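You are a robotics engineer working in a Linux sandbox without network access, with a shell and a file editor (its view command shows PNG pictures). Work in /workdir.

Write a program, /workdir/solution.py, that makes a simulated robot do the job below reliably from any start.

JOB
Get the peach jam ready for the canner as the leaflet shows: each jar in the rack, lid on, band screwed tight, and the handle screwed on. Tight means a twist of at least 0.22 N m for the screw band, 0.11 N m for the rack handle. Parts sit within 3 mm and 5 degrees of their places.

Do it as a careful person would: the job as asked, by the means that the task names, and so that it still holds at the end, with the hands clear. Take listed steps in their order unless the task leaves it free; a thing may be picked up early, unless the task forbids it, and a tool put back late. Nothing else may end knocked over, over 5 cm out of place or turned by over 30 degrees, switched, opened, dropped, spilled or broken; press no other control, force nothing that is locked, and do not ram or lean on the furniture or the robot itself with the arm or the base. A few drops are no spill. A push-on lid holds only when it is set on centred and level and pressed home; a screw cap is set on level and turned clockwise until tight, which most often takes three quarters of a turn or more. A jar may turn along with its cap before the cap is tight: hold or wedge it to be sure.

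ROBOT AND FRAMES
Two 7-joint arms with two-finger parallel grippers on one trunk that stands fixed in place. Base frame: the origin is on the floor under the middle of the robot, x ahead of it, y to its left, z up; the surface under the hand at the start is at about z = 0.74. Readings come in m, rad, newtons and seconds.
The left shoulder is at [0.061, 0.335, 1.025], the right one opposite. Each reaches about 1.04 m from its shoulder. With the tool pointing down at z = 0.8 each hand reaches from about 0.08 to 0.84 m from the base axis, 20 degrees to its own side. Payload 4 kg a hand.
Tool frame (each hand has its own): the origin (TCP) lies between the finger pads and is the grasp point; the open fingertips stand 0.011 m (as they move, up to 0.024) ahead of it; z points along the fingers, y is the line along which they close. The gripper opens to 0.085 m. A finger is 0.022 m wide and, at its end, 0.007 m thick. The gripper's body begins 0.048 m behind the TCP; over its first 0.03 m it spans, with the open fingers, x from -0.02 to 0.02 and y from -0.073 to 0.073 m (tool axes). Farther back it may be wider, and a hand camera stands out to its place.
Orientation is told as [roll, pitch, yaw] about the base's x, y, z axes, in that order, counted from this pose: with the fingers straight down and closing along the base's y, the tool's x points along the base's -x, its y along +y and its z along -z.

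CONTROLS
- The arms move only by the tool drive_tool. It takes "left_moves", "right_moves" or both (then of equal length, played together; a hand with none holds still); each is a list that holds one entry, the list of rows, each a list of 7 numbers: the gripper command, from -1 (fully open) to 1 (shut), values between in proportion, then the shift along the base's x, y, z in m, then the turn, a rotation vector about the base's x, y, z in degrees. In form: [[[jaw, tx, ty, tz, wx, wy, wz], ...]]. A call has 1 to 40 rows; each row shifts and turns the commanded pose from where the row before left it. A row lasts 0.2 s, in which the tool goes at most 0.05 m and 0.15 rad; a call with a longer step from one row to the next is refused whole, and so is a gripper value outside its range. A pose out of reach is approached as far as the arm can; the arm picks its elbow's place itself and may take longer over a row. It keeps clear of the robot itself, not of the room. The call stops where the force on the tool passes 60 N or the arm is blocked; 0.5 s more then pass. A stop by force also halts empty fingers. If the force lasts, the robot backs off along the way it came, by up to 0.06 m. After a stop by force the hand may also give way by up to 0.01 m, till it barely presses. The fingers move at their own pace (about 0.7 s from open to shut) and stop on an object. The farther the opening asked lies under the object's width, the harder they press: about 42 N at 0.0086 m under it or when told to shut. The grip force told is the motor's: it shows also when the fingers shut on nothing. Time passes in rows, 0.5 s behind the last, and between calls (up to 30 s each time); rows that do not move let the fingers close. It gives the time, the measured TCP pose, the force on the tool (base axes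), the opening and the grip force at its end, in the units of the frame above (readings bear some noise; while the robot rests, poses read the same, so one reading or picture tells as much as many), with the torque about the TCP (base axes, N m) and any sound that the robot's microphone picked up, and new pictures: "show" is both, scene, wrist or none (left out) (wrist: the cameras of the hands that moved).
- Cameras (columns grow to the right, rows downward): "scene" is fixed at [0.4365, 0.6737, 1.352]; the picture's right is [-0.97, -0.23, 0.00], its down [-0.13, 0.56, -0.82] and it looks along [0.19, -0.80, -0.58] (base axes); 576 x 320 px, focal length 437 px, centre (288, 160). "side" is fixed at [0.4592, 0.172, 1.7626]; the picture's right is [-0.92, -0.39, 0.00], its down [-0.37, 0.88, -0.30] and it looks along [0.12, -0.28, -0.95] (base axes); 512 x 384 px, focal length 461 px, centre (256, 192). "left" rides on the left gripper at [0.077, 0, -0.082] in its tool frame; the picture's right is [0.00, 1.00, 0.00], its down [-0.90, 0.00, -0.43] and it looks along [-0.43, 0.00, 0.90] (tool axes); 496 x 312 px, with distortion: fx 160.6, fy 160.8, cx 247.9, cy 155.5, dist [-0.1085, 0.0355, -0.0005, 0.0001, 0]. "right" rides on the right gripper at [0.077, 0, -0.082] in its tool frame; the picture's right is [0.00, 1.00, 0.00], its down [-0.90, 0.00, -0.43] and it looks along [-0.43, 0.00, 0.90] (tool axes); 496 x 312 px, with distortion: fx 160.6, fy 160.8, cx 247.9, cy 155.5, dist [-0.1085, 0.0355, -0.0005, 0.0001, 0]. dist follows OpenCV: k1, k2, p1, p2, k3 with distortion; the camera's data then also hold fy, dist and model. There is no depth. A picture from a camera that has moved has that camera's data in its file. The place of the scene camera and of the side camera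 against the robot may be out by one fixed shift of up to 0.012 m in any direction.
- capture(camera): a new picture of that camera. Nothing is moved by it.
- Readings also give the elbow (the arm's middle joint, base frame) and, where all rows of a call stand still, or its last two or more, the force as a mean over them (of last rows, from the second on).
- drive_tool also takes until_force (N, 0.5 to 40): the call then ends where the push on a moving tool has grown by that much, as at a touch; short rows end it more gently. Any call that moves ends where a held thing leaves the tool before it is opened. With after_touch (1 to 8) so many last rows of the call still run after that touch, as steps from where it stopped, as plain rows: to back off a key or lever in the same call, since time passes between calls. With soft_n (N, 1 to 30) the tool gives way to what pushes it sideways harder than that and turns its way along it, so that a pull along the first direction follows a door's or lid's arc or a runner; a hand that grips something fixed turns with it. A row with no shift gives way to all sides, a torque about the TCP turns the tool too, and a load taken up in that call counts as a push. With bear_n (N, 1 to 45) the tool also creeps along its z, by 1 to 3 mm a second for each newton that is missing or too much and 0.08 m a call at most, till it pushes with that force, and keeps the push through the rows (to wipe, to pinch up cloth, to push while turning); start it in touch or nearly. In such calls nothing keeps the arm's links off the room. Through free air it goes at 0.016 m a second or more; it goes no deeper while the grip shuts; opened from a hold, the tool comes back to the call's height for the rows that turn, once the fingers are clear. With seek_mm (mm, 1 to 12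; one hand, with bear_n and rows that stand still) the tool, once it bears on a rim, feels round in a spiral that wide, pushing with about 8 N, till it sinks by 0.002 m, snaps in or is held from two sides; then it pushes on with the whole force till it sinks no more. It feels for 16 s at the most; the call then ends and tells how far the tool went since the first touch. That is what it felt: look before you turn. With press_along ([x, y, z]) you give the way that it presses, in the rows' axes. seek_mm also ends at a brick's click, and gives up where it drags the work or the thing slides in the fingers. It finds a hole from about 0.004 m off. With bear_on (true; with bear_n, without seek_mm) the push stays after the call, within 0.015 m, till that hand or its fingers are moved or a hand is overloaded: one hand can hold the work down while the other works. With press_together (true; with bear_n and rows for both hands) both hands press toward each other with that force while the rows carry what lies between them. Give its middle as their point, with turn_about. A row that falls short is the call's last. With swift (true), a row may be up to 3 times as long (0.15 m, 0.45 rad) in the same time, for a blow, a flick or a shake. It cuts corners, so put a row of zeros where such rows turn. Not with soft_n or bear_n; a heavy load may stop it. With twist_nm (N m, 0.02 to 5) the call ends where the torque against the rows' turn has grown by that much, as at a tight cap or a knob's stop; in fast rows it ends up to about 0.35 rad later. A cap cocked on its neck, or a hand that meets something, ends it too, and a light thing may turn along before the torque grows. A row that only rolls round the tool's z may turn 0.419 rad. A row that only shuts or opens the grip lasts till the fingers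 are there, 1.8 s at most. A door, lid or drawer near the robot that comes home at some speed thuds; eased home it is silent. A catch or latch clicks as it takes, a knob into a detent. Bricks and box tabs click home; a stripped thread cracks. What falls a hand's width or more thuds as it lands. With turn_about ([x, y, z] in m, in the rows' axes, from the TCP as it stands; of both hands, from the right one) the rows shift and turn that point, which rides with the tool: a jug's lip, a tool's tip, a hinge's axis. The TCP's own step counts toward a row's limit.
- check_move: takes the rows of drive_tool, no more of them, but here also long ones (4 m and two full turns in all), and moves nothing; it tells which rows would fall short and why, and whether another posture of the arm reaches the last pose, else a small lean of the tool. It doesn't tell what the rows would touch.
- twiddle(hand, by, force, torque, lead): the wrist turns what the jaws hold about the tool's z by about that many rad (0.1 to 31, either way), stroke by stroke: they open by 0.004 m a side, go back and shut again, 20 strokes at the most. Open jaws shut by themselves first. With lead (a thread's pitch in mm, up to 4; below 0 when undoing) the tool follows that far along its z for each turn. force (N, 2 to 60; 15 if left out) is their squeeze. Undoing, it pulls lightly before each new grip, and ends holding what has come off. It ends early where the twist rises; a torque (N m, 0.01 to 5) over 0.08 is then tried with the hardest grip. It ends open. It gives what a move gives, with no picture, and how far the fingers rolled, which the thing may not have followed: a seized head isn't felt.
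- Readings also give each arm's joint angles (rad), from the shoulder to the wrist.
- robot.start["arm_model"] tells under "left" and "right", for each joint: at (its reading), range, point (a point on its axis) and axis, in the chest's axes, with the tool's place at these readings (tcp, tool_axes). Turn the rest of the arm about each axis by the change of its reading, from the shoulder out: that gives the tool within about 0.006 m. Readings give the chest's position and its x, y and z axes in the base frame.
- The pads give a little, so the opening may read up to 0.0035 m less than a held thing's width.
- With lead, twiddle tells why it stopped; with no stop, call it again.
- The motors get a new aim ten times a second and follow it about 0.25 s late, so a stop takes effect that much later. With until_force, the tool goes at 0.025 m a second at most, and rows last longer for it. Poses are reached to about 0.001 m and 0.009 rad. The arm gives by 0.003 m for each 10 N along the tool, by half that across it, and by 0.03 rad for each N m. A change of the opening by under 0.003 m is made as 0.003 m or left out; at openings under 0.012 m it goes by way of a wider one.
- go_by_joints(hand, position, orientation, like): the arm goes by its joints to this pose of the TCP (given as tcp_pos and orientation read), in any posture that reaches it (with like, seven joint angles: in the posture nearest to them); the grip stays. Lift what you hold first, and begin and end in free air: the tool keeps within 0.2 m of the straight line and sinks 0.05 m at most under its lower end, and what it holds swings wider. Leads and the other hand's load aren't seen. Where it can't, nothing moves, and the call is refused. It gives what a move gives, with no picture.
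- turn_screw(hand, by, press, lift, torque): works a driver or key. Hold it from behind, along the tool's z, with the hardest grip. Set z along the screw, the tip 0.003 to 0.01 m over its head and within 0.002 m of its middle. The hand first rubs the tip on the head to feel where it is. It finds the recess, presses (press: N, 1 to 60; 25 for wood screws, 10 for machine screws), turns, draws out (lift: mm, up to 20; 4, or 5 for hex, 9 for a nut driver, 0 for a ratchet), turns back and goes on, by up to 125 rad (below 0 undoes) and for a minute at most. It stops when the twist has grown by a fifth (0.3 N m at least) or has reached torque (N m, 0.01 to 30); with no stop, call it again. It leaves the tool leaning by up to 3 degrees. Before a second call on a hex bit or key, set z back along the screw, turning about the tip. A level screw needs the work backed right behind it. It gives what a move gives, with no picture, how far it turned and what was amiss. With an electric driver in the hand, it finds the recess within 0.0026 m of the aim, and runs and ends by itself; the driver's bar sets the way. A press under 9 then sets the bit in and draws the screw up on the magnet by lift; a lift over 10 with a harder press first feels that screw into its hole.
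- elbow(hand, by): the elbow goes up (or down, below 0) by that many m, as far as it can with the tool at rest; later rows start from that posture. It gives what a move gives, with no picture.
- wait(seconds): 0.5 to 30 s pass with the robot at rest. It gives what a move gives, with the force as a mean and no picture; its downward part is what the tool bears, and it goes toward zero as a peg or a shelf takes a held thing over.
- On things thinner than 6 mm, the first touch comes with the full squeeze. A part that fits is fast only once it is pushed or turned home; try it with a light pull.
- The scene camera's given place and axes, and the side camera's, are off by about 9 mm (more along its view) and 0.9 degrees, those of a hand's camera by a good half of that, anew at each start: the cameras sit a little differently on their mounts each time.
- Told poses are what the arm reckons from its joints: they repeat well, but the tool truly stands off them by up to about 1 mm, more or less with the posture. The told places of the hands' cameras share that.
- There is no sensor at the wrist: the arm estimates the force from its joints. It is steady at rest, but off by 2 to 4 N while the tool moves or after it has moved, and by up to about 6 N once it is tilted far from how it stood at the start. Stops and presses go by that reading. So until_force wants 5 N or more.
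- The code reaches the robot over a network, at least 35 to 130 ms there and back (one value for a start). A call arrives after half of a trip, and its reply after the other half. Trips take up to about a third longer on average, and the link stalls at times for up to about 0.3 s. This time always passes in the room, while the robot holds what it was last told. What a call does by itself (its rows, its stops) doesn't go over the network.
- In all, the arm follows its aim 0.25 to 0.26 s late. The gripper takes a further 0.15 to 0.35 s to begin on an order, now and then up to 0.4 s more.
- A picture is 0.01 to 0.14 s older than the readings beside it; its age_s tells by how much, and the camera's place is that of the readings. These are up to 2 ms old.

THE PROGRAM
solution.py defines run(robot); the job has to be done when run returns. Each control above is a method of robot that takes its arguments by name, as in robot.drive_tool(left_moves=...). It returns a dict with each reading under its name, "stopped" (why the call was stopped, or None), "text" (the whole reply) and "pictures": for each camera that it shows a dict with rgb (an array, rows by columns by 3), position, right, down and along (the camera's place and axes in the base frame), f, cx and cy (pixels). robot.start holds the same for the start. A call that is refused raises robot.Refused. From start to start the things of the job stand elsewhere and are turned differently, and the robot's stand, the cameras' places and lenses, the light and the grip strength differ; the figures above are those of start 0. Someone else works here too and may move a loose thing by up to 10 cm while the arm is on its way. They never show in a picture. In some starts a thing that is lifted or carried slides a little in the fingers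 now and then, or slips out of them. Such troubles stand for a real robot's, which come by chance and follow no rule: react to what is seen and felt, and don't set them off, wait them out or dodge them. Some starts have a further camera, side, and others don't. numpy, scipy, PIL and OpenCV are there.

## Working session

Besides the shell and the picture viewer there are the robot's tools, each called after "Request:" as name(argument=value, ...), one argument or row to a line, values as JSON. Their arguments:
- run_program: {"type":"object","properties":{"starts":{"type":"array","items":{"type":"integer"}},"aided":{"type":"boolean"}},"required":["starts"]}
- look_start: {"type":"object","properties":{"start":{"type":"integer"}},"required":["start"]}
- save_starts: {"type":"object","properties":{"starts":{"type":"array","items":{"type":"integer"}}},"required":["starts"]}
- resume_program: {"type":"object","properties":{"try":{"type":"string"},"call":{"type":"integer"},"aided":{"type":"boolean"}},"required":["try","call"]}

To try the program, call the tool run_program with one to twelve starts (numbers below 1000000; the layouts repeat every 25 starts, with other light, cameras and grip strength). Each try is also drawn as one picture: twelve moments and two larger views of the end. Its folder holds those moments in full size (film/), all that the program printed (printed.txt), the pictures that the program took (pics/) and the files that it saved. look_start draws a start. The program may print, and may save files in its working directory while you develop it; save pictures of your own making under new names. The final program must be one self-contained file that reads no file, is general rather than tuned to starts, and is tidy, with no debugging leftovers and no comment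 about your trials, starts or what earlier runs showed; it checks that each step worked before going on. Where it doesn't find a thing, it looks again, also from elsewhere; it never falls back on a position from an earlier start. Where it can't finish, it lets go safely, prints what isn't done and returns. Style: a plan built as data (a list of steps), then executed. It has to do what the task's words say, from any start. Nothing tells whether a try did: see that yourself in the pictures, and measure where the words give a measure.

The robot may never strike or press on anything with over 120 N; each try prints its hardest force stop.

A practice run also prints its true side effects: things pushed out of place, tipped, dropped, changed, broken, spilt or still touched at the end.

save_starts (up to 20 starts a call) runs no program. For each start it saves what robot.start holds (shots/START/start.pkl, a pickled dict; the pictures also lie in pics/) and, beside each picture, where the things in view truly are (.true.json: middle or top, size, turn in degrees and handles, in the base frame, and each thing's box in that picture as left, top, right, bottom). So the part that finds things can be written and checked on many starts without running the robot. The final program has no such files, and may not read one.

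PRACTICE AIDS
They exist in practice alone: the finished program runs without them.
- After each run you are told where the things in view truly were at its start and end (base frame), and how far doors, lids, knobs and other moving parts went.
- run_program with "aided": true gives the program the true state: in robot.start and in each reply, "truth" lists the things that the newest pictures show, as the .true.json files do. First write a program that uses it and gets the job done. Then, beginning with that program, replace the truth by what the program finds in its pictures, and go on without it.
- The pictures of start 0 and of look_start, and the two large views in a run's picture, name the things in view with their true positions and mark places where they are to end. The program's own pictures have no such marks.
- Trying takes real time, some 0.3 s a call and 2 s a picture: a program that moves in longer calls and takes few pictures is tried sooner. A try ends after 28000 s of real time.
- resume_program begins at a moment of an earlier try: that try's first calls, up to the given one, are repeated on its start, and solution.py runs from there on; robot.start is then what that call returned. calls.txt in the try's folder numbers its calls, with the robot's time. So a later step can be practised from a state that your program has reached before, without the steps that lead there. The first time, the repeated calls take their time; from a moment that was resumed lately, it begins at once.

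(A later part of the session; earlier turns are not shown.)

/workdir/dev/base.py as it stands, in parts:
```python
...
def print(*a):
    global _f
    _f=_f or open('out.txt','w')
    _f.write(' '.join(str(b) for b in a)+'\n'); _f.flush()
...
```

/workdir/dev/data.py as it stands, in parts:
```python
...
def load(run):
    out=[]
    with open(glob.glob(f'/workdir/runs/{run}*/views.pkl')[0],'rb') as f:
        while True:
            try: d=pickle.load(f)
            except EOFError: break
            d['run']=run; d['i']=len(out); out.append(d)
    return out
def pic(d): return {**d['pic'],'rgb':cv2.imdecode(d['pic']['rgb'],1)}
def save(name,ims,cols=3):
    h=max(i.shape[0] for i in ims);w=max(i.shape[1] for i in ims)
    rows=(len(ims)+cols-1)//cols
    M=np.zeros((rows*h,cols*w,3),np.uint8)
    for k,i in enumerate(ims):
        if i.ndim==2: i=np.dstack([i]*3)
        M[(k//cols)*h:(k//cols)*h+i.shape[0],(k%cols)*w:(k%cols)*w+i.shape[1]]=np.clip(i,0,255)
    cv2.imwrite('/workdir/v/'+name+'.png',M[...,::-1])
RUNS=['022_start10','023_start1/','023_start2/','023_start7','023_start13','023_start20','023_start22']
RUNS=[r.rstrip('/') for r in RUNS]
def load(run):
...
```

```bash
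cd /workdir && cat src/40_bench.py src/50_steps.py src/60_run.py
```

```text
# ---------------------------------------------------------------------------
# Moving about and looking
# ---------------------------------------------------------------------------

TRAVEL_ROOM = 0.012
LOOK_HEIGHT = 0.065
STRAIGHT_DOWN = -25.5
HOME_JOINTS = [-0.35, 0.4, 0.0, 1.65, 0.0, 1.1, 0.5]
SURVEY_SPOTS = ((0.52, 0.28), (0.72, 0.24), (0.62, 0.42), (0.48, 0.1), (0.8, 0.36))
CALIBRATION_VIEWS = ((180.0, -25.0, 0.17, 0.0), (125.0, -12.0, 0.2, 0.06), (150.0, -42.0, 0.16, -0.07),
                     (235.0, -15.0, 0.15, -0.05), (200.0, -35.0, 0.24, 0.1))


def looking_at(target, yaw, tilt, distance, aside=0.0):
    """The pose from which the hand's camera sees a target, so far to the right of its picture's middle."""
    return Pose.putting(CAMERA_PLACE + CAMERA_AXES @ [aside, -0.02, distance], target, yaw, tilt)


class Bench:
    """The two arms at the table, and what they know of it."""

    def __init__(self, robot):
        self.link = Link(robot)
        self.left, self.right = Arm(self.link, "left"), Arm(self.link, "right")
        self.scene = Scene()

    def other(self, arm):
        return self.right if arm is self.left else self.left

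    def arms_for(self, place):
        """Both arms, the nearer one first."""
        return sorted((self.left, self.right), key=lambda arm: apart(arm.shoulder, place))

    def route(self, arm, goal):
        """The corners of a way to the goal: up, across and down, as low as the things allow."""
        other = self.other(arm)
        solids = self.scene.solids() + self.scene.floors() + hand_solids(other.pose, other.width)
        start, points = arm.pose, arm.points()
        for height in np.arange(max(start.point[2], goal.point[2]), 1.2, 0.015):
            level = [start.raised_to(height), *between(start.raised_to(height), goal.raised_to(height))]
            level = [arm.within_reach(pose) for pose in level]
            if all(room_around(pose.to_base(points), solids, TRAVEL_ROOM) >= TRAVEL_ROOM for pose in level):
                return [*level, goal]
        raise Trouble(f"the {arm.side} hand has no free way")

    def travel(self, arm, goal):
        arm.go(*self.route(arm, goal))
        if not arm.is_at(goal, 0.004, 2.5):
            arm.go_exactly(goal)

    def rest(self, arm):
        """Take the hand off to its own side."""
        if np.linalg.norm(arm.pose.point - arm.home.point) > 0.02:
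            self.travel(arm, arm.home)

    def unfold(self, arm):
        """Take the hand off to its own side, with the elbow up and the wrist unwound."""
        arm.go(arm.within_reach(arm.pose.raised_to(arm.home.point[2])))
        self.link.call("go_by_joints", hand=arm.side, position=arm.home.point.tolist(),
                       orientation=[0.0, 0.0, float(np.radians(arm.home.yaw))], like=HOME_JOINTS)

    def use(self, arm):
        self.rest(self.other(arm))
        return arm

    def look(self, arm):
        picture = self.link.call("capture", camera=arm.side)["pictures"][arm.side]
        return View(picture, arm.pose, arm.width, arm.mount, arm.load)

    def look_from(self, arm, pose):
        """A picture from this pose, or from the nearest one over it that is free and in reach."""
        solids = self.scene.solids() + self.scene.floors()
        pose = arm.within_reach(pose)
        while room_around(pose.to_base(arm.points()), solids, TRAVEL_ROOM) < TRAVEL_ROOM:
            pose = arm.within_reach(pose.raised(0.01))
        self.travel(arm, pose)
        return self.look(arm)

    def overview(self, arm, spot):
        """A picture from high over a spot on the arm's own side."""
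        arm.opening = MAX_OPENING
        place = np.array([spot[0], spot[1] * arm.sign, TABLE])
        tilt = float(np.interp(spot[0], [0.5, 0.72], [-8.0, STRAIGHT_DOWN]))
        return self.look_from(self.use(arm), looking_at(place, 180.0 * arm.sign, tilt, 0.32))

    def best_pose(self, arm, poses, opening, solids, near_yaw, least=0.003):
        """Of the poses that the arm reaches, the one with most room and least turning; or None."""
        best, best_score = None, -np.inf
        for pose in poses:
            if arm.reaches(pose, pose.raised(LOOK_HEIGHT)) and clearance(pose, opening, self.scene.floors()) > 0.0005:
                room = min(clearance(pose.raised(up), opening, solids, 0.008) for up in (0.0, 0.02, 0.045))
                score = room * 1000.0 - abs(pose.yaw - near_yaw) / 50.0
                if room >= least and score > best_score:
                    best, best_score = pose, score
        return best


# ---------------------------------------------------------------------------
# The steps of the job
# ---------------------------------------------------------------------------

TILTS = (0.0, -9.0, -17.0, -24.0, -30.0, -36.0)
EASY_REACH = 0.63
RACK_PULL = 0.04
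THREAD_PITCH = 0.005
BAND_TWIST = 0.38
HOLD_HEIGHT = RACK_FLOOR + 0.0415


class Job(Bench):

    # -- Getting to know the table --

    def find_rack(self):
        for spot, arm in product(SURVEY_SPOTS, (self.left, self.right)):
            self.scene.rack = find_rack(self.overview(arm, (spot[0] + 0.08, spot[1] - 0.16)))
            if self.scene.rack:
                return
        raise Trouble("the rack is not to be seen")

    def calibrate(self, side):
        """Learn how the hand's camera sits on its mount, from pictures of the rack's holes."""
        arm = self.use(getattr(self, side))
        views = [self.look_from(arm, looking_at(self.scene.rack.centre, yaw * arm.sign, tilt, distance, aside))
                 for yaw, tilt, distance, aside in CALIBRATION_VIEWS]
        arm.mount, self.scene.rack = fit_mount(views, self.scene.rack)

    def survey(self, side):
        arm = getattr(self, side)
        for spot in SURVEY_SPOTS[:2]:
            take_stock(self.overview(arm, spot), self.scene)

    def draw_rack(self):
        """Draw a far rack a little nearer by its boss, so that both hands get round it."""
        rack = self.scene.rack
        pull = min(rack.centre[0] - EASY_REACH, RACK_PULL)
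        if pull < 0.008:
            return
        boss = Part(BOSS, rack.centre)
        for arm, tilt in product(self.arms_for(rack.centre), TILTS):
            pose = self.pick_pose(arm, boss, tilt, least=0.002)
            if pose:
                break
        else:
            raise Trouble("no hand gets at the rack's boss")
        self.use(arm).opening = BOSS.opening
        self.travel(arm, pose.raised(LOOK_HEIGHT))
        self.see_rack(self.look(arm))
        pose = pose.shifted(self.scene.rack.centre - boss.foot)
        self.close_on(arm, boss, pose)
        arm.follow(between(arm.pose, pose.shifted(np.array([-pull, 0.0, 0.0005])), shift=0.008))
        arm.grip(BOSS.opening)
        self.scene.move_rack(Rack(self.scene.rack.centre - [pull, 0.0, 0.0], self.scene.rack.yaw))
        arm.go(arm.pose.raised(LOOK_HEIGHT))
        self.see_rack(self.look(arm))

    def see_rack(self, view):
        rack = track_rack(view, self.scene.rack)
        if rack is None:
            raise Trouble("the rack is not where it was")
        self.scene.move_rack(rack)

    # -- Jars, lids and bands --

    def pick_pose(self, arm, part, tilt, least=0.003):
        """The best pose with this tilt in which the fingers stand round an upright part; or None."""
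        kind, scene = part.kind, self.scene
        floor = RACK_FLOOR if apart(part.foot, scene.rack.centre) < Rack.RADIUS + kind.width else TABLE
        floor = max(floor, BOARD_FLOOR if scene.board and scene.board.covers(part.foot) else TABLE)
        corner = FINGER_HALF_WIDTH * np.sin(np.radians(abs(tilt)))
        tips = at_height(part.foot, max(part.foot[2] + kind.grip_height, floor + 0.0018 + corner))
        poses = [Pose.putting([0.0, 0.0, tips_ahead(kind.width)], tips, yaw, tilt) for yaw in arm.yaws]
        return self.best_pose(arm, poses, kind.opening, scene.solids(but=[part]), arm.pose.yaw, least)

    def place_pose(self, arm, held, slot, near_yaw, least=0.003):
        """The best pose that sets a held part in its place; or None."""
        stack = self.scene.stacks[slot]
        place = at_height(stack[-1].foot if stack else self.scene.rack.ring(slot), held.kind.seat)
        poses = [held.upright_at(place, yaw) for yaw in arm.yaws]
        solids = self.scene.solids(but=stack)
        return self.best_pose(arm, poses, held.kind.opening, solids, near_yaw, least)

    def plan_fetch(self, parts, slot):
        """An arm, one of the parts and a grasp of it, with which the part can also be set in its place."""
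        for least, part in product((0.004, 0.0015), parts):
            for arm, tilt in product(self.arms_for(part.foot), TILTS):
                pose = self.pick_pose(arm, part, tilt, least)
                if pose and self.place_pose(arm, part.in_tool(pose), slot, pose.yaw, least):
                    return arm, part, pose
        raise Trouble(f"no hand can bring a {parts[0].kind.name} to its place")

    def close_on(self, arm, part, pose):
        """Lower the open fingers round a part and shut them."""
        arm.go_exactly(pose.raised(part.top[2] + 0.012 - part.foot[2] - max(part.kind.grip_height, 0.0)))
        if arm.feel(pose, pace=0.004) > 0.002:
            raise Trouble(f"the fingers met something on their way round the {part.kind.name}")
        if part.kind is not BOSS:
            seen = measure(self.look(arm), part)
            if seen is None or apart(seen.foot, part.foot) > 0.004:
                raise Trouble(f"the {part.kind.name} is not between the fingers")
            part.foot = seen.foot
        arm.grip(part.kind.width - part.kind.squeeze)
        if not arm.holds(part.kind.width):
            raise Trouble(f"the fingers did not close on the {part.kind.name}")

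    def pick(self, kind, slot):
        parts = sorted(self.scene.parts(kind), key=lambda part: part.foot[0])
        if not parts:
            raise Trouble(f"no {kind.name} is to be seen")
        for _ in range(3):
            arm, part, pose = self.plan_fetch(parts, slot)
            self.use(arm).opening = kind.opening
            self.travel(arm, pose.raised(LOOK_HEIGHT))
            seen = locate(self.look(arm), part, self.scene)
            if seen is None:
                raise Trouble(f"the {kind.name} is not where it was")
            shift, part.foot, parts = seen.foot - part.foot, seen.foot, [part]
            if np.linalg.norm(shift) < 0.003:
                break
        else:
            raise Trouble(f"the {kind.name} does not stay where it is")
        self.close_on(arm, part, pose.shifted(shift))
        arm.load = part.in_tool(arm.pose)
        arm.load.foot[1] = 0.0
        self.scene.loose.remove(part)
        if kind is LID and part.foot[2] > PEG_TOP - 0.003:
            self.scene.pegs.append(Cylinder.standing(part.foot, 0.013, TABLE, PEG_TOP))
        arm.go(arm.pose.raised(0.035))
        return arm

    def see_load(self, arm, view):
        held = measure_held(view, arm.load)
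        if held is None:
            raise Trouble(f"the {arm.load.kind.name} has shifted in the fingers")
        arm.load = held

    def set_down(self, arm, slot):
        kind, stack = arm.load.kind, self.scene.stacks[slot]
        rim = stack[-1].top[2] if stack else RING_TOP
        pose = self.place_pose(arm, arm.load, slot, arm.pose.yaw, least=0.001)
        if pose is None:
            raise Trouble(f"there is no room to set the {kind.name} down")
        view = self.look_from(arm, pose.shifted(0.065 * heading(pose.yaw)).raised(JAR_TOP + 0.025 - kind.seat))
        self.see_load(arm, view)
        if stack:
            under = measure(view, stack[-1])
            if under is None:
                raise Trouble(f"the {stack[-1].kind.name} is not in its place")
            for part in stack:
                part.foot = at_height(under.foot, part.foot[2])
        else:
            self.see_rack(view)
        place = at_height(stack[-1].foot if stack else self.scene.rack.ring(slot), kind.seat)
        over = rim + 0.008 - kind.seat
        self.travel(arm, arm.load.upright_at(place, pose.yaw).raised(over))
        self.see_load(arm, self.look(arm))
        pose = arm.load.upright_at(place, pose.yaw)
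        arm.go_exactly(pose.raised(over))
        short = arm.feel(pose, beyond=0.005, force=5.0, pace=0.002)
        if not arm.holds(kind.width):
            raise Trouble(f"the {kind.name} has slipped from the {arm.side} hand")
        if short > 0.003:
            raise Trouble(f"the {kind.name} does not go down into its place")
        part = Part(kind, at_height(arm.pose.to_base(arm.load.foot), kind.seat))
        arm.load = None
        arm.grip(kind.opening)
        stack.append(part)
        arm.go(arm.pose.raised(LOOK_HEIGHT))
        seen = measure(self.look(arm), part)
        if seen is None or apart(seen.foot, place) > 0.003:
            raise Trouble(f"the {kind.name} does not sit in its place")
        part.foot = seen.foot

    def put(self, kind, slot):
        self.set_down(self.pick(kind, slot), slot)

    # -- Screwing the bands on --

    @staticmethod
    def band_grasp(band, yaw, tilt):
        corner = FINGER_HALF_WIDTH * np.sin(np.radians(abs(tilt)))
        return Pose.putting([0.0, 0.0, tips_ahead(BAND.width)], band.along(BAND.grip_height + corner), yaw, tilt)

    def plan_strokes(self, slot):
        """The arm, tilt and yaws of the longest stroke that turns this band."""
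        stack = self.scene.stacks[slot]
        low = Part(BAND, at_height(stack[-1].foot, BAND.seat - 0.007))
        solids = self.scene.solids(but=stack)
        options = []
        for arm, tilt in product((self.left, self.right), TILTS[:4]):
            run = []
            for yaw in sorted(arm.yaws, reverse=True):
                pose = self.band_grasp(low, yaw, tilt)
                free = arm.reaches(pose.raised(0.02)) and clearance(pose, BAND.opening, solids) > 0.004
                run = [*run, yaw] if free else []
                if len(run) > 3:
                    middle = abs(abs(np.mean(run)) - 170.0)
                    options.append((min(len(run), 20) + tilt / 6.0 - middle / 100.0, arm, tilt, run[0], run[min(len(run), 20) - 1]))
        if not options:
            raise Trouble("no hand can turn the band")
        return max(options, key=lambda option: option[0])[1:]

    def run_down(self, slot):
        """Turn the band down its thread, pressing on it so that the jar stays still, until it sinks no more."""
        band = self.scene.stacks[slot][-1]
        arm, tilt, first, last = self.plan_strokes(slot)
        self.use(arm).opening = BAND.opening
        seen = measure(self.look_from(arm, self.band_grasp(band, (first + last) / 2, tilt).raised(LOOK_HEIGHT)), band)
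        if seen is None:
            raise Trouble("the band is not on its jar")
        band.foot = seen.foot
        self.travel(arm, self.band_grasp(band, first, tilt).raised(0.025))
        if arm.feel(self.band_grasp(band, first, tilt)) > 0.002:
            raise Trouble("the fingers met something on their way round the band")
        stroke, turned = first - last, 0.0
        while True:
            arm.grip(BAND.width - BAND.squeeze)
            if not arm.holds(BAND.width):
                raise Trouble("the fingers did not close on the band")
            start, count = arm.pose, int(np.ceil(stroke / ROW_TURN))
            press = dict(bear_n=8.0, press_along=[0.0, 0.0, -1.0])
            arm.drive(arm.rows([start] * 4), **press)
            height = arm.pose.point[2]
            stopped = arm.drive(arm.rows([start.turned(-stroke * k / count, band.foot) for k in range(count + 1)]), **press)
            sunk = height - arm.pose.point[2]
            log('   stroke', stroke, round(sunk * 1000, 2), round(start.point[2], 4), round(height, 4), stopped, arm.read('wrist_force'), dev_state(self, arm, band))
            arm.grip(BAND.opening)
            if stopped:
                raise Trouble(f"turning the band was stopped: {stopped}")
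            turned += stroke
            band.foot[2] = max(band.foot[2] - sunk, BAND.seat - 0.007)
            if turned > 900.0 or turned > 500.0 and sunk < 0.6 * THREAD_PITCH * stroke / 360.0:
                break
            arm.go(*[self.band_grasp(band, yaw, tilt) for yaw in np.linspace(last, first, count + 1)[1:].tolist()])
            arm.go_exactly(self.band_grasp(band, first, tilt))
        arm.go(arm.pose.raised(0.04))
        if band.foot[2] > BAND.seat - 0.004:
            raise Trouble("the band does not go down its thread")

    def plan_tightening(self, slot):
        """An arm and its pose to hold the jar from the side, and the other one's yaw and tilt to turn the band."""
        stack = self.scene.stacks[slot]
        band = stack[-1]
        solids = [solid for solid in self.scene.solids(but=stack) if apart(solid.centre, band.foot) < 0.3 + solid.extent]
        solids.append(Box(at_height(band.foot, TABLE), np.array([0.5, 0.5, 0.011]), np.eye(3)))
        solids.remove(min(solids[:-1], key=lambda solid: apart(solid.centre, band.foot)))
        holds = []
        for holder, side, tilt in product((self.left, self.right), range(42, 139, 6), (44.0, 48.0, 52.0, 56.0)):
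            place = at_height(band.foot, HOLD_HEIGHT) + 0.001 * heading(side * holder.sign)
            hold = Pose.putting([-FINGER_HALF_WIDTH, 0.0, tips_ahead(JAR.width)], place, (side + 180.0) * holder.sign, tilt)
            if holder.reaches(hold, hold.backed(0.05)):
                holds.append((clearance(hold, 0.066, solids, 0.008), holder, hold))
        best = (0.001, None)
        for hold_room, holder, hold in sorted(holds, key=lambda entry: -entry[0]):
            if hold_room <= best[0]:
                break
            turner, around = self.other(holder), solids + hand_solids(hold, JAR.width)
            for aside, tilt in product((0.0, -10.0, 10.0, -20.0, 20.0), (30.0, 36.0, 24.0, 42.0)):
                yaw = turner.winding_for(hold.yaw + 180.0 + aside)
                ends = [self.band_grasp(band, yaw + end, tilt) for end in (8.0, -8.0)]
                if turner.reaches(*ends, ends[0].backed(0.05)):
                    room = min(clearance(end, 0.066, around, hold_room) for end in ends)
                    if room > best[0]:
                        best = (room, (holder, hold, ends[0]))
        if best[1] is None:
            raise Trouble("the two hands have no room round the jar")
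        log('   tighten plan', round(best[0] * 1000, 1), best[1][0].side, best[1][1].angles, best[1][2].angles)
        return best[1]

    def tighten(self, slot):
        """One hand holds the jar and feels the twist, while the other one turns the band."""
        band = self.scene.stacks[slot][-1]
        holder, hold, grasp = self.plan_tightening(slot)
        turner = self.other(holder)
        holder.opening = turner.opening = 0.066
        self.travel(self.use(holder), hold.backed(0.05))
        holder.go_exactly(hold.backed(0.035))
        if holder.feel(hold, pace=0.004) > 0.002:
            raise Trouble("the fingers met something on their way round the jar")
        holder.grip(0.0)
        show(holder, '   hold')
        if not holder.holds(JAR.width):
            raise Trouble("the fingers did not close on the jar")
        self.travel(turner, grasp.backed(0.05))
        turner.go_exactly(grasp.backed(0.022))
        if turner.feel(grasp, pace=0.004) > 0.002:
            raise Trouble("the fingers met something on their way round the band")
        tight = False
        for _ in range(12):
            turner.grip(0.0)
            if not turner.holds(BAND.width):
                raise Trouble("the fingers did not close on the band")
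            tight = self.twist(turner, holder, band.foot)
            turner.grip(0.066)
            if tight:
                break
            turner.go_exactly(grasp)
        turner.go(turner.pose.backed(0.05))
        holder.grip(0.066)
        holder.go(holder.pose.backed(0.05))
        if not tight:
            raise Trouble("the band does not get tight")

    def twist(self, turner, holder, centre):
        """One short stroke, step by step. Tells whether the holding hand has felt the full twist."""
        pose = turner.pose
        turner.drive(turner.rows([pose] * 3))
        slack, twist, turned = holder.twist_about(centre), 0.0, 0.0
        trace = []
        while turned < 16.0 and twist < BAND_TWIST:
            step = 4.0 if twist < 0.1 else 2.0
            after = pose.turned(-step, centre)
            turner.drive(turner.rows([pose, after, after, after]))
            pose, turned, twist = after, turned + step, slack - holder.twist_about(centre)
            trace.append(round(twist, 2))
        log('   twist', round(slack, 2), trace, dev_state(self, turner, Part(BAND, centre)))
        return twist >= BAND_TWIST


def run(robot):
    job = Job(robot)
    plan = [(job.unfold, job.left), (job.unfold, job.right), (job.find_rack,), (job.calibrate, "left"), (job.survey, "left"), (job.calibrate, "right"), (job.survey, "right"), (job.draw_rack,)]
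    for step, *arguments in plan:
        dev_step(job, step, arguments)
    rack = job.scene.rack
    slots = sorted(range(4), key=lambda slot: -rack.ring(slot)[0])
    plan = [(job.put, kind, slot) for kind in (JAR, LID) for slot in slots]
    for slot in slots:
        plan += [(job.put, BAND, slot), (job.run_down, slot)]
    plan += [(job.tighten, slot) for slot in sorted(slots, key=lambda slot: rack.ring(slot)[1])]
    for step, *arguments in plan:
        dev_step(job, step, arguments)
    job.rest(job.left); job.rest(job.right)
```

```bash
cd /workdir && for f in truthsight devtools devhooks collect data vis a3 lay; do echo "#### $f"; cat dev/$f.py; done; ls runs shots | head -80
```

```text
#### truthsight


# ---- truth in place of vision (development only) ----
NAMES = {'jar': 'jam jar', 'lid': 'flat canning lid', 'band': 'screw band'}
class View:
    def __init__(self, picture, pose, opening, mount, load):
        self.pose, self.opening, self.load = pose, opening, load
def _things(view, name):
    return [t for t in view.truth if name in t['name']]
def _part(kind, t):
    return Part(kind, np.array(t['centre']) - UP * kind.height / 2)
def find_rack(view):
    T = _things(view, 'canning rack')
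    return Rack(at_height(T[0]['centre'], RACK_FLOOR), wrapped(T[0]['yaw'], 90)) if T else None
def track_rack(view, rack):
    r = find_rack(view)
    if r is None: log('   (rack not in truth)'); return rack
    r.yaw = rack.yaw + wrapped(r.yaw - rack.yaw, 90)
    return r
def fit_mount(views, rack):
    return np.zeros(6), rack
def take_stock(view, scene):
    for kind in (JAR, LID, BAND):
        for t in _things(view, NAMES[kind.name]):
            p = _part(kind, t)
            if all(apart(p.foot, q.foot) > 0.02 for q in scene.loose): scene.loose.append(p)
    for t in _things(view, 'board'): scene.board = Board(at_height(t['centre'], TABLE), t['yaw'])
    scene.leaflet = leaflet_solid(at_height(scene.rack.centre + [0.135, 0, 0], TABLE), 0.0)
def measure(view, part, within=0.008):
    T = sorted([_part(part.kind, t) for t in _things(view, NAMES[part.kind.name])], key=lambda p: apart(p.foot, part.foot))
    if not T or apart(T[0].foot, part.foot) > within:
        log('   (not in truth)', part.kind.name, part.foot); return part
    if abs(T[0].foot[2] - part.foot[2]) < 0.002: T[0].foot[2] = part.foot[2]
    return T[0]
def locate(view, part, scene):
    T = [_part(part.kind, t) for t in _things(view, NAMES[part.kind.name])]
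    T = [p for p in T if all(apart(p.foot, q.foot) > 0.02 for q in scene.loose + sum(scene.stacks, []) if q is not part)]
    if not T: return None
    p = min(T, key=lambda p: apart(p.foot, part.foot))
    if apart(p.foot, part.foot) > 0.003: log('   MOVED', part.foot, p.foot)
    return p
def measure_held(view, held):
    exp = held.in_base(view.pose)
    T = sorted(_things(view, NAMES[held.kind.name]), key=lambda t: np.linalg.norm(_part(held.kind, t).foot - exp.foot))
    if not T or np.linalg.norm(_part(held.kind, T[0]).foot - exp.foot) > 0.02:
        log('   (held not in truth)'); return held
    p = _part(held.kind, T[0]); d = p.foot - exp.foot
    if np.linalg.norm(d) > 0.0015 or T[0]['tilt'] > 1:
        log('   SLID', held.kind.name, d, 'tool', d @ view.pose.axes, 'tilt', T[0]['tilt'])
        q = p.in_tool(view.pose); q.axis = held.axis; return q
    return held
#### devtools


# ---- development only ----
import pickle, builtins
np.set_printoptions(precision=4, suppress=True, linewidth=200)
_out = open('out.txt', 'w')
def log(*a):
    _out.write(' '.join(str(b) for b in a) + '\n'); _out.flush()
LOG = []
def show(arm, tag=''):
    p = arm.pose; L = arm.link.readings
    log(tag, arm.side, 't', L['time_s'], p.point, p.angles.round(1), 'F', arm.read('wrist_force'), 'T', arm.read('torque'), 'w', arm.width, L[arm.side + '_finger_force'], str(L['stopped'] or '')[:70])
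def say(rep):
    log('   |', [l for l in rep['text'].split('\n') if not l.startswith(('left_', 'right_', 'chest', 'time_s'))])
def snap(link, cam, tag=''):
    rep = link.call('capture', camera=cam)
    LOG.append(dict(cam=cam, tag=tag, pic=rep['pictures'][cam], truth=rep.get('truth'), read={k: v for k, v in link.readings.items() if k not in ('pictures', 'text', 'truth', 'arm_model')}))
    pickle.dump(LOG, open('log.pkl', 'wb'))
    return rep
def truth(link, name, cam='side'):
    T = link.call('capture', camera=cam)['truth']
    return [(t['centre'], t['yaw'], t['tilt']) for t in T if name in t['name']]
#### devhooks


# ---- development hooks ----
import sys, time, traceback
_look = Bench.look
def _dev_look(self, arm):
    rep = self.link.call('capture', camera=arm.side)
    pic = rep['pictures'][arm.side]
    view = View(pic, arm.pose, arm.width, arm.mount, arm.load)
    view.truth = rep.get('truth') or []
    f = sys._getframe(1); tags = []
    while f and len(tags) < 3: tags.append(f.f_code.co_name); f = f.f_back
    pk = lambda p: None if p is None else (p.kind.name, p.foot.copy(), p.axis.copy())
    with open('views.pkl', 'ab') as out:
        pickle.dump(dict(side=arm.side, tag='<'.join(tags), step=STEP[0], pic={**pic, 'rgb': cv2.imencode('.png', pic['rgb'])[1]}, pose=(view.pose.point, *view.pose.angles.tolist()), width=arm.width,
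                         mount=arm.mount, load=pk(arm.load), truth=view.truth, t=self.link.readings['time_s'], call=CALLS[0]), out)
    return view
Bench.look = _dev_look
STEP = ['']; CALLS = [0]
_call = Link.call
def _dev_call(self, control, **a):
    rep = _call(self, control, **a); CALLS[0] += 1
    for l in rep['text'].split('\n'):
        if any(w in l for w in ('sound', 'thud', 'crack', 'click', 'short', 'left the', 'leaves', 'blocked')): log('   !', CALLS[0], l[:170])
    return rep
Link.call = _dev_call
def dev_state(job, arm, part):
    T = job.link.call('capture', camera=arm.side).get('truth') or []
    g = lambda n: min([t for t in T if n in t['name']] or [dict(centre=[0, 0, 0], yaw=0, tilt=0)], key=lambda t: apart(t['centre'], part.foot))
    b, j = g('screw band'), g('jam jar')
    return b['centre'], b['tilt'], 'jar', j['yaw'], 'rel', (b['yaw'] - j['yaw']) % 360
def dev_step(job, step, arguments):
    STEP[0] = step.__name__ + ' ' + ' '.join(getattr(a, 'name', getattr(a, 'side', str(a))) for a in arguments)
    log('==', STEP[0], 'call', CALLS[0], 't', job.link.readings['time_s'], 'cpu', round(time.process_time()), job.left.read('joint angles').round(1), job.right.read('joint angles').round(1))
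    try:
        step(*arguments)
    except Trouble as trouble:
        log('TROUBLE', trouble, [(f.name, f.lineno) for f in traceback.extract_tb(trouble.__traceback__)][1:])
        for arm in (job.left, job.right): show(arm); log('     j', arm.read('joint angles'))
        raise SystemExit
#### collect

def run(robot):
    job = Job(robot)
    def all_truth():
        T = job.link.call('capture', camera='scene')['truth']
        return [(t['name'][-8:], t['centre'], t['tilt']) for t in T if any(n in t['name'] for n in ('jam jar','flat','band','handle'))]
    def handle_looks():
        c = None
        for l in job.link.call('capture', camera='right')['truth'] + sum([robot.start['truth']], []):
            if 'handle' in l['name']: c = np.array(l['centre']); break
        if c is None: return
        for yaw, tilt, d in ((-180, -25, 0.2), (-125, -20, 0.16), (-235, -20, 0.16)):
            job.look_from(job.right, looking_at(c, yaw, tilt, d))
        job.scene.pegs.append(Cylinder.standing(c, 0.02, TABLE, 0.77 if c[2] < 0.79 else 0.865))
    plan = [(job.unfold, job.left), (job.unfold, job.right), (job.find_rack,), (job.calibrate, "left"), (job.survey, "left"), (job.calibrate, "right"), (job.survey, "right"), (handle_looks,), (job.draw_rack,)]
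    for step, *arguments in plan:
        dev_step(job, step, arguments)
    rack = job.scene.rack
    slots = sorted(range(4), key=lambda slot: -rack.ring(slot)[0])
    for kind in (JAR, LID, BAND):
        for slot in slots:
            if len(job.scene.stacks[slot]) != (JAR, LID, BAND).index(kind): continue
            for attempt in range(2):
                try:
                    dev_step(job, job.put, (kind, slot)); break
                except SystemExit:
                    log(all_truth())
                    try:
                        for arm in (job.left, job.right):
                            if arm.load and arm.holds(arm.load.kind.width): return
                            arm.load = None; arm.grip(0.075); arm.go(arm.pose.raised(0.06))
                        job.scene.loose = []
                        job.survey('left'); job.survey('right')
                        job.scene.loose = [p for p in job.scene.loose if all(apart(p.foot, q.foot) > 0.01 for q in sum(job.scene.stacks, []))]
                    except Trouble as t:
                        log('recover failed', t); return
#### data
import pickle, glob, numpy as np, cv2, os
np.set_printoptions(precision=4, suppress=True, linewidth=200)
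def load(run):
    out=[]
    with open(glob.glob(f'/workdir/runs/{run}*/views.pkl')[0],'rb') as f:
        while True:
            try: d=pickle.load(f)
            except EOFError: break
            d['run']=run; d['i']=len(out); out.append(d)
    return out
def pic(d): return {**d['pic'],'rgb':cv2.imdecode(d['pic']['rgb'],1)}
def save(name,ims,cols=3):
    h=max(i.shape[0] for i in ims);w=max(i.shape[1] for i in ims)
    rows=(len(ims)+cols-1)//cols
    M=np.zeros((rows*h,cols*w,3),np.uint8)
    for k,i in enumerate(ims):
        if i.ndim==2: i=np.dstack([i]*3)
        M[(k//cols)*h:(k//cols)*h+i.shape[0],(k%cols)*w:(k%cols)*w+i.shape[1]]=np.clip(i,0,255)
    cv2.imwrite('/workdir/v/'+name+'.png',M[...,::-1])
RUNS=['022_start10','023_start1/','023_start2/','023_start7','023_start13','023_start20','023_start22']
RUNS=[r.rstrip('/') for r in RUNS]
def load(run):
    out=[]
    with open(f'/workdir/runs/{run}/views.pkl','rb') as f:
        while True:
            try: d=pickle.load(f)
            except EOFError: break
            d['run']=run; d['i']=len(out); out.append(d)
    return out
#### vis
import numpy as np, cv2, pickle
from scipy.spatial.transform import Rotation as Rot
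from base import *
from builtins import print
class Cam:
    def __init__(s,pic,corr=None):
        s.rgb=pic['rgb']; s.C=np.array(pic['position'],float)
        R=np.array([pic['right'],pic['down'],pic['along']],float).T
        u,_,v=np.linalg.svd(R); s.R=u@v
        s.f=np.array([pic['f'],pic.get('fy',pic['f'])]); s.c=np.array([pic['cx'],pic['cy']])-0.5
        s.d=np.array(pic.get('dist',[0]*5),float)
        if corr is not None:
            s.C=s.C+s.R@corr[:3]; s.R=s.R@Rot.from_rotvec(corr[3:6]).as_matrix()
            if len(corr)>6:
                s.f=s.f*(1+corr[6]); s.c=s.c+corr[7:9]
            if len(corr)>9: s.d=s.d+np.array([corr[9],corr[10],0,0,0])
    def proj(s,P):
        Q=(np.asarray(P)-s.C)@s.R
        z=np.maximum(Q[...,2],1e-4); x=Q[...,0]/z; y=Q[...,1]/z
        r2=x*x+y*y; k1,k2,p1,p2,k3=s.d
        g=1+r2*(k1+r2*(k2+r2*k3))
        return np.stack([x*g+2*p1*x*y+p2*(r2+2*x*x),y*g+p1*(r2+2*y*y)+2*p2*x*y],-1)*s.f+s.c
    def rays(s,uv):
        uv=np.asarray(uv,float).reshape(-1,1,2)
        K=np.array([[s.f[0],0,s.c[0]],[0,s.f[1],s.c[1]],[0,0,1]])
        n=cv2.undistortPointsIter(uv,K,s.d,None,None,(3,50,1e-9)).reshape(-1,2)
        return np.c_[n,np.ones(len(n))]@s.R.T
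    def hit(s,uv,z):
        d=s.rays(uv); return s.C+d*((z-s.C[2])/d[:,2])[:,None]
    def plan(s,c,z,half,res=0.0005):
        n=int(2*half/res); g=(np.arange(n)-(n-1)/2)*res
        P=np.stack([c[0]-g[:,None]+0*g[None],c[1]-g[None]+0*g[:,None],np.full((n,n),z)],-1)
        uv=s.proj(P).astype(np.float32)
        return cv2.remap(s.rgb,uv[...,0],uv[...,1],cv2.INTER_CUBIC)
def save(name,ims,cols=3):
    h=max(i.shape[0] for i in ims);w=max(i.shape[1] for i in ims)
    rows=(len(ims)+cols-1)//cols
    M=np.zeros((rows*h,cols*w,3),np.uint8)
    for k,i in enumerate(ims):
        if i.ndim==2: i=np.dstack([i]*3)
        M[(k//cols)*h:(k//cols)*h+i.shape[0],(k%cols)*w:(k%cols)*w+i.shape[1]]=np.clip(i,0,255)
    cv2.imwrite('/workdir/v/'+name+'.png',M[...,::-1])
MP=np.array([0.077,0,-0.0815]); MR=np.array([[0,1,0],[-0.9027,0,-0.4303],[-0.4303,0,0.9027]]).T
def tcp_pic(l):
    h=l['cam'];p=np.array(l['read'][h+'_tcp_pos']);R=rpy2R(l['read'][h+'_orientation'])
    q=dict(l['pic']);q['position']=p+R@MP;A=R@MR;q['right'],q['down'],q['along']=A.T
    return q
#### a3
from vis import *
from scipy.optimize import least_squares
from scipy.spatial import cKDTree
from scipy import ndimage as ni
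L=pickle.load(open('../runs/005_start3/log.pkl','rb'))
c=np.array([0.593,0.116]); yaw=np.radians(-97)
def holes(cam,z=0.749):
    res=0.0005;half=0.11
    im=cam.plan(c,z,half,res).astype(float).mean(-1)
    bg=cv2.morphologyEx(im,cv2.MORPH_CLOSE,cv2.getStructuringElement(cv2.MORPH_ELLIPSE,(25,25)))
    d=1-im/np.maximum(bg,1)
    lab,n=ni.label(d>0.45)
    out=[];N=im.shape[0]
    for i,sl in enumerate(ni.find_objects(lab)):
        m=lab==i+1;a=m.sum()
        if not 100<a<260: continue
        yy,xx=np.nonzero(m); ev=np.linalg.eigvalsh(np.cov(yy,xx))
        if ev[1]/ev[0]>1.35: continue
        out.append([c[0]-(yy.mean()-(N-1)/2)*res,c[1]-(xx.mean()-(N-1)/2)*res,z,np.sqrt(a/np.pi)*res])
    return np.array(out)
NR=[8,12,20,24]
def pat(R,x,y,a,z):
    return np.vstack([np.c_[x+r*np.cos(a+np.arange(n)*2*np.pi/n),y+r*np.sin(a+np.arange(n)*2*np.pi/n),np.full(n,z)] for r,n in zip(R,NR)])
R_=[0.024,0.044,0.064,0.083]
for h in('left','right'):
    V=[l for l in L if l['cam']==h]
    for l in V:
        p=np.array(l['read'][h+'_tcp_pos']);R=rpy2R(l['read'][h+'_orientation']); cam=Cam(l['pic'])
        print(R.T@(cam.C-p), (R.T@cam.R).T.ravel()[[0,2,4,6]])
    H=[holes(Cam(l['pic'])) for l in V]
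    T=cKDTree(pat(R_,*c,yaw,0)[:,:2]); obs=[]
    for l,hh in zip(V,H):
        d,i=T.query(hh[:,:2]); m=d<0.007
        obs.append((i[m],Cam(l['pic']).proj(hh[m,:3])))
    for full in(0,1):
        def res(x,per=False):
            P=pat(x[:4],*x[4:8])
            o=[(Cam(l['pic'],x[8:]).proj(P[i])-uv) for l,(i,uv) in zip(V,obs)]
            return o if per else np.concatenate(o).ravel()
        r=least_squares(res,np.r_[R_,c,yaw,0.749,np.zeros(6+5*full)],loss='soft_l1',f_scale=0.3,x_scale=0.001)
        np.set_printoptions(precision=5)
        print(h,r.x[:8],np.degrees(r.x[6]),r.x[8:],np.std(res(r.x)),[o.mean(0).round(2).tolist() for o in res(r.x,1)])
        if not full: np.save('corr3%s.npy'%h,r.x[8:])
#### lay
import json,glob,numpy as np
def layout(s):
    T=[]
    for f in sorted(glob.glob(f'/workdir/shots/{s}/pics/*.true.json')):
        for t in json.load(open(f))['things']:
            if not any(t['name']==u['name'] and t['centre']==u['centre'] for u in T): T.append(t)
    return T
if __name__=='__main__':
    for s in range(25):
        T=layout(s); g=lambda n:[t for t in T if n in t['name']]
        f=lambda t:'%.3f,%.3f'%tuple(t['centre'][:2])
        r=g('canning rack')[0];b=g('board')[0];h=g('handle')[0];tr=g('tray')[0]
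        print(s,'rack',f(r),int(r['yaw']),'tray',f(tr),int(tr['yaw']),'board',f(b),int(b['yaw']),'H',f(h),h['centre'][2],int(h['yaw']),h['tilt'],'B',' '.join(f(t)+('' if t['centre'][2]>0.75 else 'T') for t in g('band')))
runs:
003_start1
004_start3
005_start3
006_start3
007_start3
008_start3
009_start3
010_start3
011_start3
012_start3
013_start3
014_start3
015_start3
016_start3
017_start3
018_start3
019_start3
020_start10
021_start10
022_start10
023_start1
023_start13
023_start2
023_start20
023_start22
023_start7

shots:
0
1
10
11
12
13
14
15
16
17
18
19
2
20
21
22
23
24
25
26
3
4
5
50
51
6
7
8
9
```

```bash
cd /workdir/dev && cat > t0.py <<'E'
from data import *
for r in RUNS:
    D=load(r); print(r,len(D))
D=load('023_start7')
for d in D[:40]: print(d['i'],d['side'],d['tag'],'|',d['step'],np.round(d['pose'][0],3),np.round(d['pose'][1:],0),d['width'],d['load'] and d['load'][0])
print(D[0]['pic'].keys()); print({k:v for k,v in D[0]['pic'].items() if k!='rgb'})
print(D[6]['truth'])
save('a',[pic(D[i])['rgb'] for i in (0,1,2,6,7,13,14,15,16)],3)
E
python3 t0.py
```

```text
022_start10 70
023_start1 19
023_start2 19
023_start7 78
023_start13 80
023_start20 85
023_start22 80
0 left look_from<overview<find_rack | find_rack  [0.582 0.12  0.958] [180. -16.  -0.] 0.0853 None
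1 left look_from<calibrate<dev_step | calibrate left [0.57  0.024 0.813] [180. -25.   0.] 0.0853 None
2 left look_from<calibrate<dev_step | calibrate left [0.654 0.083 0.852] [125. -12.   0.] 0.0853 None
3 left look_from<calibrate<dev_step | calibrate left [ 0.529 -0.004  0.805] [150. -42.   0.] 0.0853 None
4 left look_from<calibrate<dev_step | calibrate left [ 0.638 -0.043  0.801] [235. -15.   0.] 0.0853 None
5 left look_from<calibrate<dev_step | calibrate left [0.517 0.09  0.872] [200. -35.  -0.] 0.0853 None
6 left look_from<overview<survey | survey left [0.526 0.28  0.96 ] [180. -10.   0.] 0.0853 None
7 left look_from<overview<survey | survey left [0.666 0.24  0.953] [180. -25.  -0.] 0.0853 None
8 right look_from<calibrate<dev_step | calibrate right [0.569 0.023 0.813] [-180.  -25.   -0.] 0.0853 None
9 right look_from<calibrate<dev_step | calibrate right [0.555 0.032 0.852] [-125.  -12.    0.] 0.0853 None
10 right look_from<calibrate<dev_step | calibrate right [ 0.6   -0.071  0.805] [-150.  -42.   -0.] 0.0853 None
11 right look_from<calibrate<dev_step | calibrate right [0.555 0.032 0.801] [-235.  -15.    0.] 0.0853 None
12 right look_from<calibrate<dev_step | calibrate right [0.586 0.142 0.872] [-200.  -35.    0.] 0.0853 None
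13 right look_from<overview<survey | survey right [ 0.527 -0.28   0.96 ] [-180.  -10.   -0.] 0.0853 None
14 right look_from<overview<survey | survey right [ 0.666 -0.24   0.953] [-180.  -25.    0.] 0.0853 None
15 right look_from<handle_looks<dev_step | handle_looks  [ 0.657 -0.272  0.852] [-180.  -25.   -0.] 0.0853 None
16 right look_from<handle_looks<dev_step | handle_looks  [ 0.682 -0.312  0.816] [-125.  -20.   -0.] 0.0853 None
17 right look_from<handle_looks<dev_step | handle_looks  [ 0.684 -0.231  0.816] [-235.  -20.    0.] 0.0853 None
18 left pick<put<dev_step | put jar 0 [0.51  0.295 0.858] [170.  -0.  -0.] 0.0704 None
19 left close_on<pick<put | put jar 0 [0.509 0.295 0.794] [170.  -0.   0.] 0.0704 None
20 left look_from<set_down<put | put jar 0 [0.605 0.072 0.886] [170.  -0.  -0.] 0.0552 jar
21 left set_down<put<dev_step | put jar 0 [0.668 0.061 0.832] [170.  -0.  -0.] 0.0552 jar
22 left set_down<put<dev_step | put jar 0 [0.668 0.062 0.865] [170.  -0.  -0.] 0.0704 None
23 left pick<put<dev_step | put jar 3 [0.509 0.205 0.859] [170.   0.   0.] 0.0704 None
24 left close_on<pick<put | put jar 3 [0.509 0.205 0.793] [170.   0.  -0.] 0.0704 None
25 left look_from<set_down<put | put jar 3 [0.61  0.02  0.886] [140.  -0.   0.] 0.0547 jar
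26 left set_down<put<dev_step | put jar 3 [ 0.661 -0.022  0.83 ] [140.   0.   0.] 0.0547 jar
27 left set_down<put<dev_step | put jar 3 [ 0.66  -0.021  0.864] [140.   0.   0.] 0.0704 None
28 left pick<put<dev_step | put jar 1 [0.601 0.294 0.858] [140.   0.   0.] 0.0704 None
29 left close_on<pick<put | put jar 1 [0.6   0.295 0.793] [140.   0.  -0.] 0.0704 None
30 left look_from<set_down<put | put jar 1 [0.534 0.11  0.885] [140.  -0.  -0.] 0.0556 jar
31 left set_down<put<dev_step | put jar 1 [0.585 0.069 0.83 ] [140.  -0.  -0.] 0.0556 jar
32 left set_down<put<dev_step | put jar 1 [0.585 0.069 0.864] [140.  -0.  -0.] 0.07 None
33 left pick<put<dev_step | put jar 2 [0.601 0.205 0.859] [140.   0.   0.] 0.07 None
34 left close_on<pick<put | put jar 2 [0.6   0.204 0.794] [140.  -0.   0.] 0.07 None
35 left look_from<set_down<put | put jar 2 [0.528 0.026 0.886] [140.  -0.  -0.] 0.0556 jar
36 left set_down<put<dev_step | put jar 2 [ 0.578 -0.015  0.832] [140.  -0.  -0.] 0.0556 jar
37 left set_down<put<dev_step | put jar 2 [ 0.576 -0.015  0.864] [140.   0.  -0.] 0.07 None
38 right pick<put<dev_step | put lid 0 [ 0.484 -0.172  0.845] [-170.   -9.    0.] 0.0652 None
39 right close_on<pick<put | put lid 0 [ 0.483 -0.173  0.779] [-170.   -9.   -0.] 0.0652 None
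dict_keys(['position', 'right', 'down', 'along', 'f', 'cx', 'cy', 'fy', 'dist', 'model', 'age_s', 'rgb'])
{'position': array([0.6319, 0.119 , 1.0583]), 'right': array([ 0.0015, -1.    , -0.0038]), 'down': array([-0.9872, -0.0021,  0.1597]), 'along': array([-0.1597,  0.0035, -0.9872]), 'f': 160.6, 'cx': 247.9, 'cy': 155.5, 'fy': 160.8, 'dist': array([-0.1085,  0.0355, -0.0005,  0.0001,  0.    ]), 'model': 'radial', 'age_s': 0.025}
[{'name': 'small canning rack', 'centre': [0.623, 0.023, 0.757], 'size': [0.192, 0.192, 0.033], 'yaw': -95.0, 'tilt': 0, 'foot_top_z': [0.74, 0.773]}, {'name': 'little peach jam jar', 'centre': [0.6, 0.295, 0.775], 'size': [0.056, 0.056, 0.062], 'yaw': -90.0, 'tilt': 0, 'foot_top_z': [0.744, 0.806]}, {'name': 'flat canning lid', 'centre': [0.487, -0.172, 0.763], 'size': [0.051, 0.051, 0.004], 'yaw': -90.0, 'tilt': 0, 'foot_top_z': [0.761, 0.765]}, {'name': 'little peach jam jar', 'centre': [0.6, 0.205, 0.775], 'size': [0.056, 0.056, 0.062], 'yaw': -90.0, 'tilt': 0, 'foot_top_z': [0.744, 0.806]}, {'name': 'flat canning lid', 'centre': [0.487, -0.25, 0.763], 'size': [0.051, 0.051, 0.004], 'yaw': -90.0, 'tilt': 0, 'foot_top_z': [0.761, 0.765]}, {'name': 'little peach jam jar', 'centre': [0.51, 0.295, 0.775], 'size': [0.056, 0.056, 0.062], 'yaw': -90.0, 'tilt': 0, 'foot_top_z': [0.744, 0.806]}, {'name': 'flat canning lid', 'centre': [0.565, -0.172, 0.763], 'size': [0.051, 0.051, 0.004], 'yaw': -90.0, 'tilt': 0, 'foot_top_z': [0.761, 0.765]}, {'name': 'little peach jam jar', 'centre': [0.51, 0.205, 0.775], 'size': [0.056, 0.056, 0.062], 'yaw': -90.0, 'tilt': 0, 'foot_top_z': [0.744, 0.806]}, {'name': 'flat canning lid', 'centre': [0.565, -0.25, 0.763], 'size': [0.051, 0.051, 0.004], 'yaw': -90.0, 'tilt': 0, 'foot_top_z': [0.761, 0.765]}, {'name': 'screw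 band', 'centre': [0.665, -0.408, 0.747], 'size': [0.057, 0.057, 0.014], 'yaw': -77.0, 'tilt': 0, 'foot_top_z': [0.74, 0.754]}, {'name': 'screw band', 'centre': [0.545, -0.341, 0.755], 'size': [0.057, 0.057, 0.014], 'yaw': -72.0, 'tilt': 0, 'foot_top_z': [0.748, 0.762]}, {'name': 'screw band', 'centre': [0.643, -0.172, 0.755], 'size': [0.057, 0.057, 0.014], 'yaw': -90.0, 'tilt': 0, 'foot_top_z': [0.748, 0.762]}, {'name': 'screw band', 'centre': [0.643, -0.25, 0.755], 'size': [0.057, 0.057, 0.014], 'yaw': -90.0, 'tilt': 0, 'foot_top_z': [0.748, 0.762]}, {'name': 'rack handle', 'centre': [0.711, -0.272, 0.758], 'size': [0.032, 0.032, 0.114], 'yaw': 46.0, 'tilt': 83, 'foot_top_z': [0.735, 0.781]}, {'name': 'blue enamel jar tray', 'centre': [0.555, 0.25, 0.745], 'size': [0.19, 0.19, 0.01], 'yaw': -90.0, 'tilt': 0, 'foot_top_z': [0.74, 0.75]}, {'name': 'lid drying board', 'centre': [0.565, -0.25, 0.753], 'size': [0.25, 0.25, 0.026], 'yaw': -90.0, 'tilt': 0, 'foot_top_z': [0.74, 0.766]}]
```

View /workdir/v/a.png

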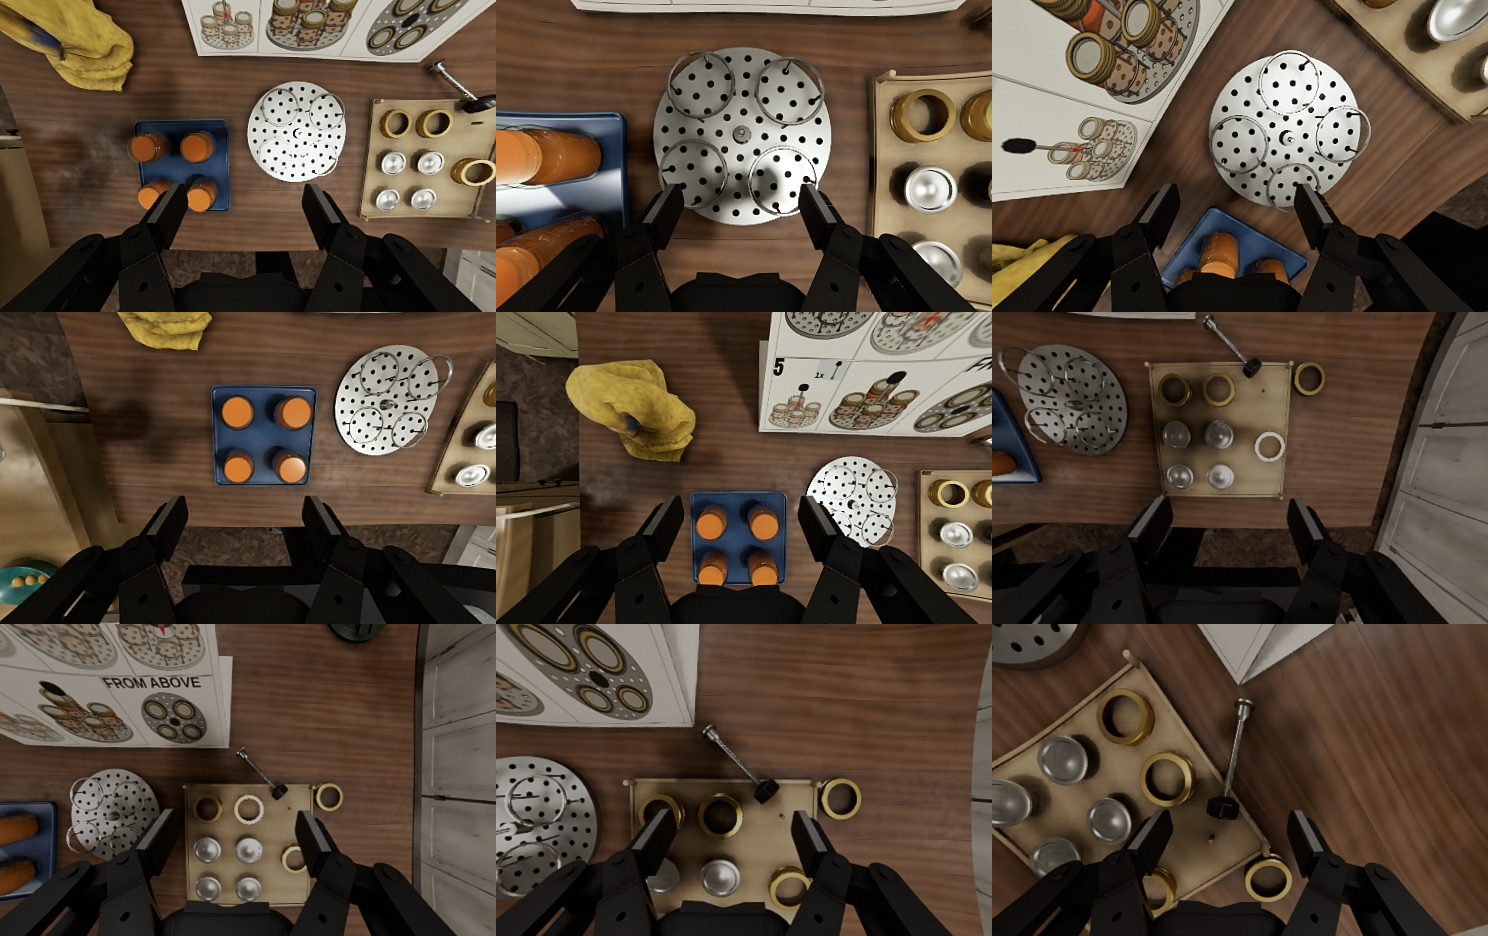

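```bash
cd /workdir/dev && cat > t0.py <<'E'
from data import *
D=load('023_start7')
def crop(d):
    im=pic(d)['rgb'][40:300,118:378]; return cv2.resize(im,None,fx=1.5,fy=1.5,interpolation=cv2.INTER_CUBIC)
for d in D[58:66]: print(d['i'],d['side'],d['tag'],'|',d['step'],np.round(d['pose'][0],3),np.round(d['pose'][1:],0),d['width'],d['load'] and d['load'][0])
save('a',[crop(D[i]) for i in (28,29,30,31,32,48,49,50,51,52,68,69,70,71,72)],5)
E
python3 t0.py
```

```text
58 right pick<put<dev_step | put band 0 [ 0.544 -0.345  0.836] [-100.   -9.   -0.] 0.0713 None
59 right close_on<pick<put | put band 0 [ 0.544 -0.344  0.771] [-100.   -9.   -0.] 0.0708 None
60 right look_from<set_down<put | put band 0 [ 0.656 -0.004  0.858] [-100.   -9.    0.] 0.0568 band
61 right set_down<put<dev_step | put band 0 [0.668 0.059 0.845] [-100.   -9.    0.] 0.0568 band
62 right set_down<put<dev_step | put band 0 [0.667 0.059 0.894] [-100.   -9.    0.] 0.0713 None
63 right pick<put<dev_step | put band 3 [ 0.641 -0.174  0.837] [-130.   -9.   -0.] 0.0713 None
64 right close_on<pick<put | put band 3 [ 0.642 -0.175  0.771] [-130.   -9.    0.] 0.0713 None
65 right look_from<set_down<put | put band 3 [ 0.618 -0.073  0.858] [-130.   -9.    0.] 0.0568 band
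```

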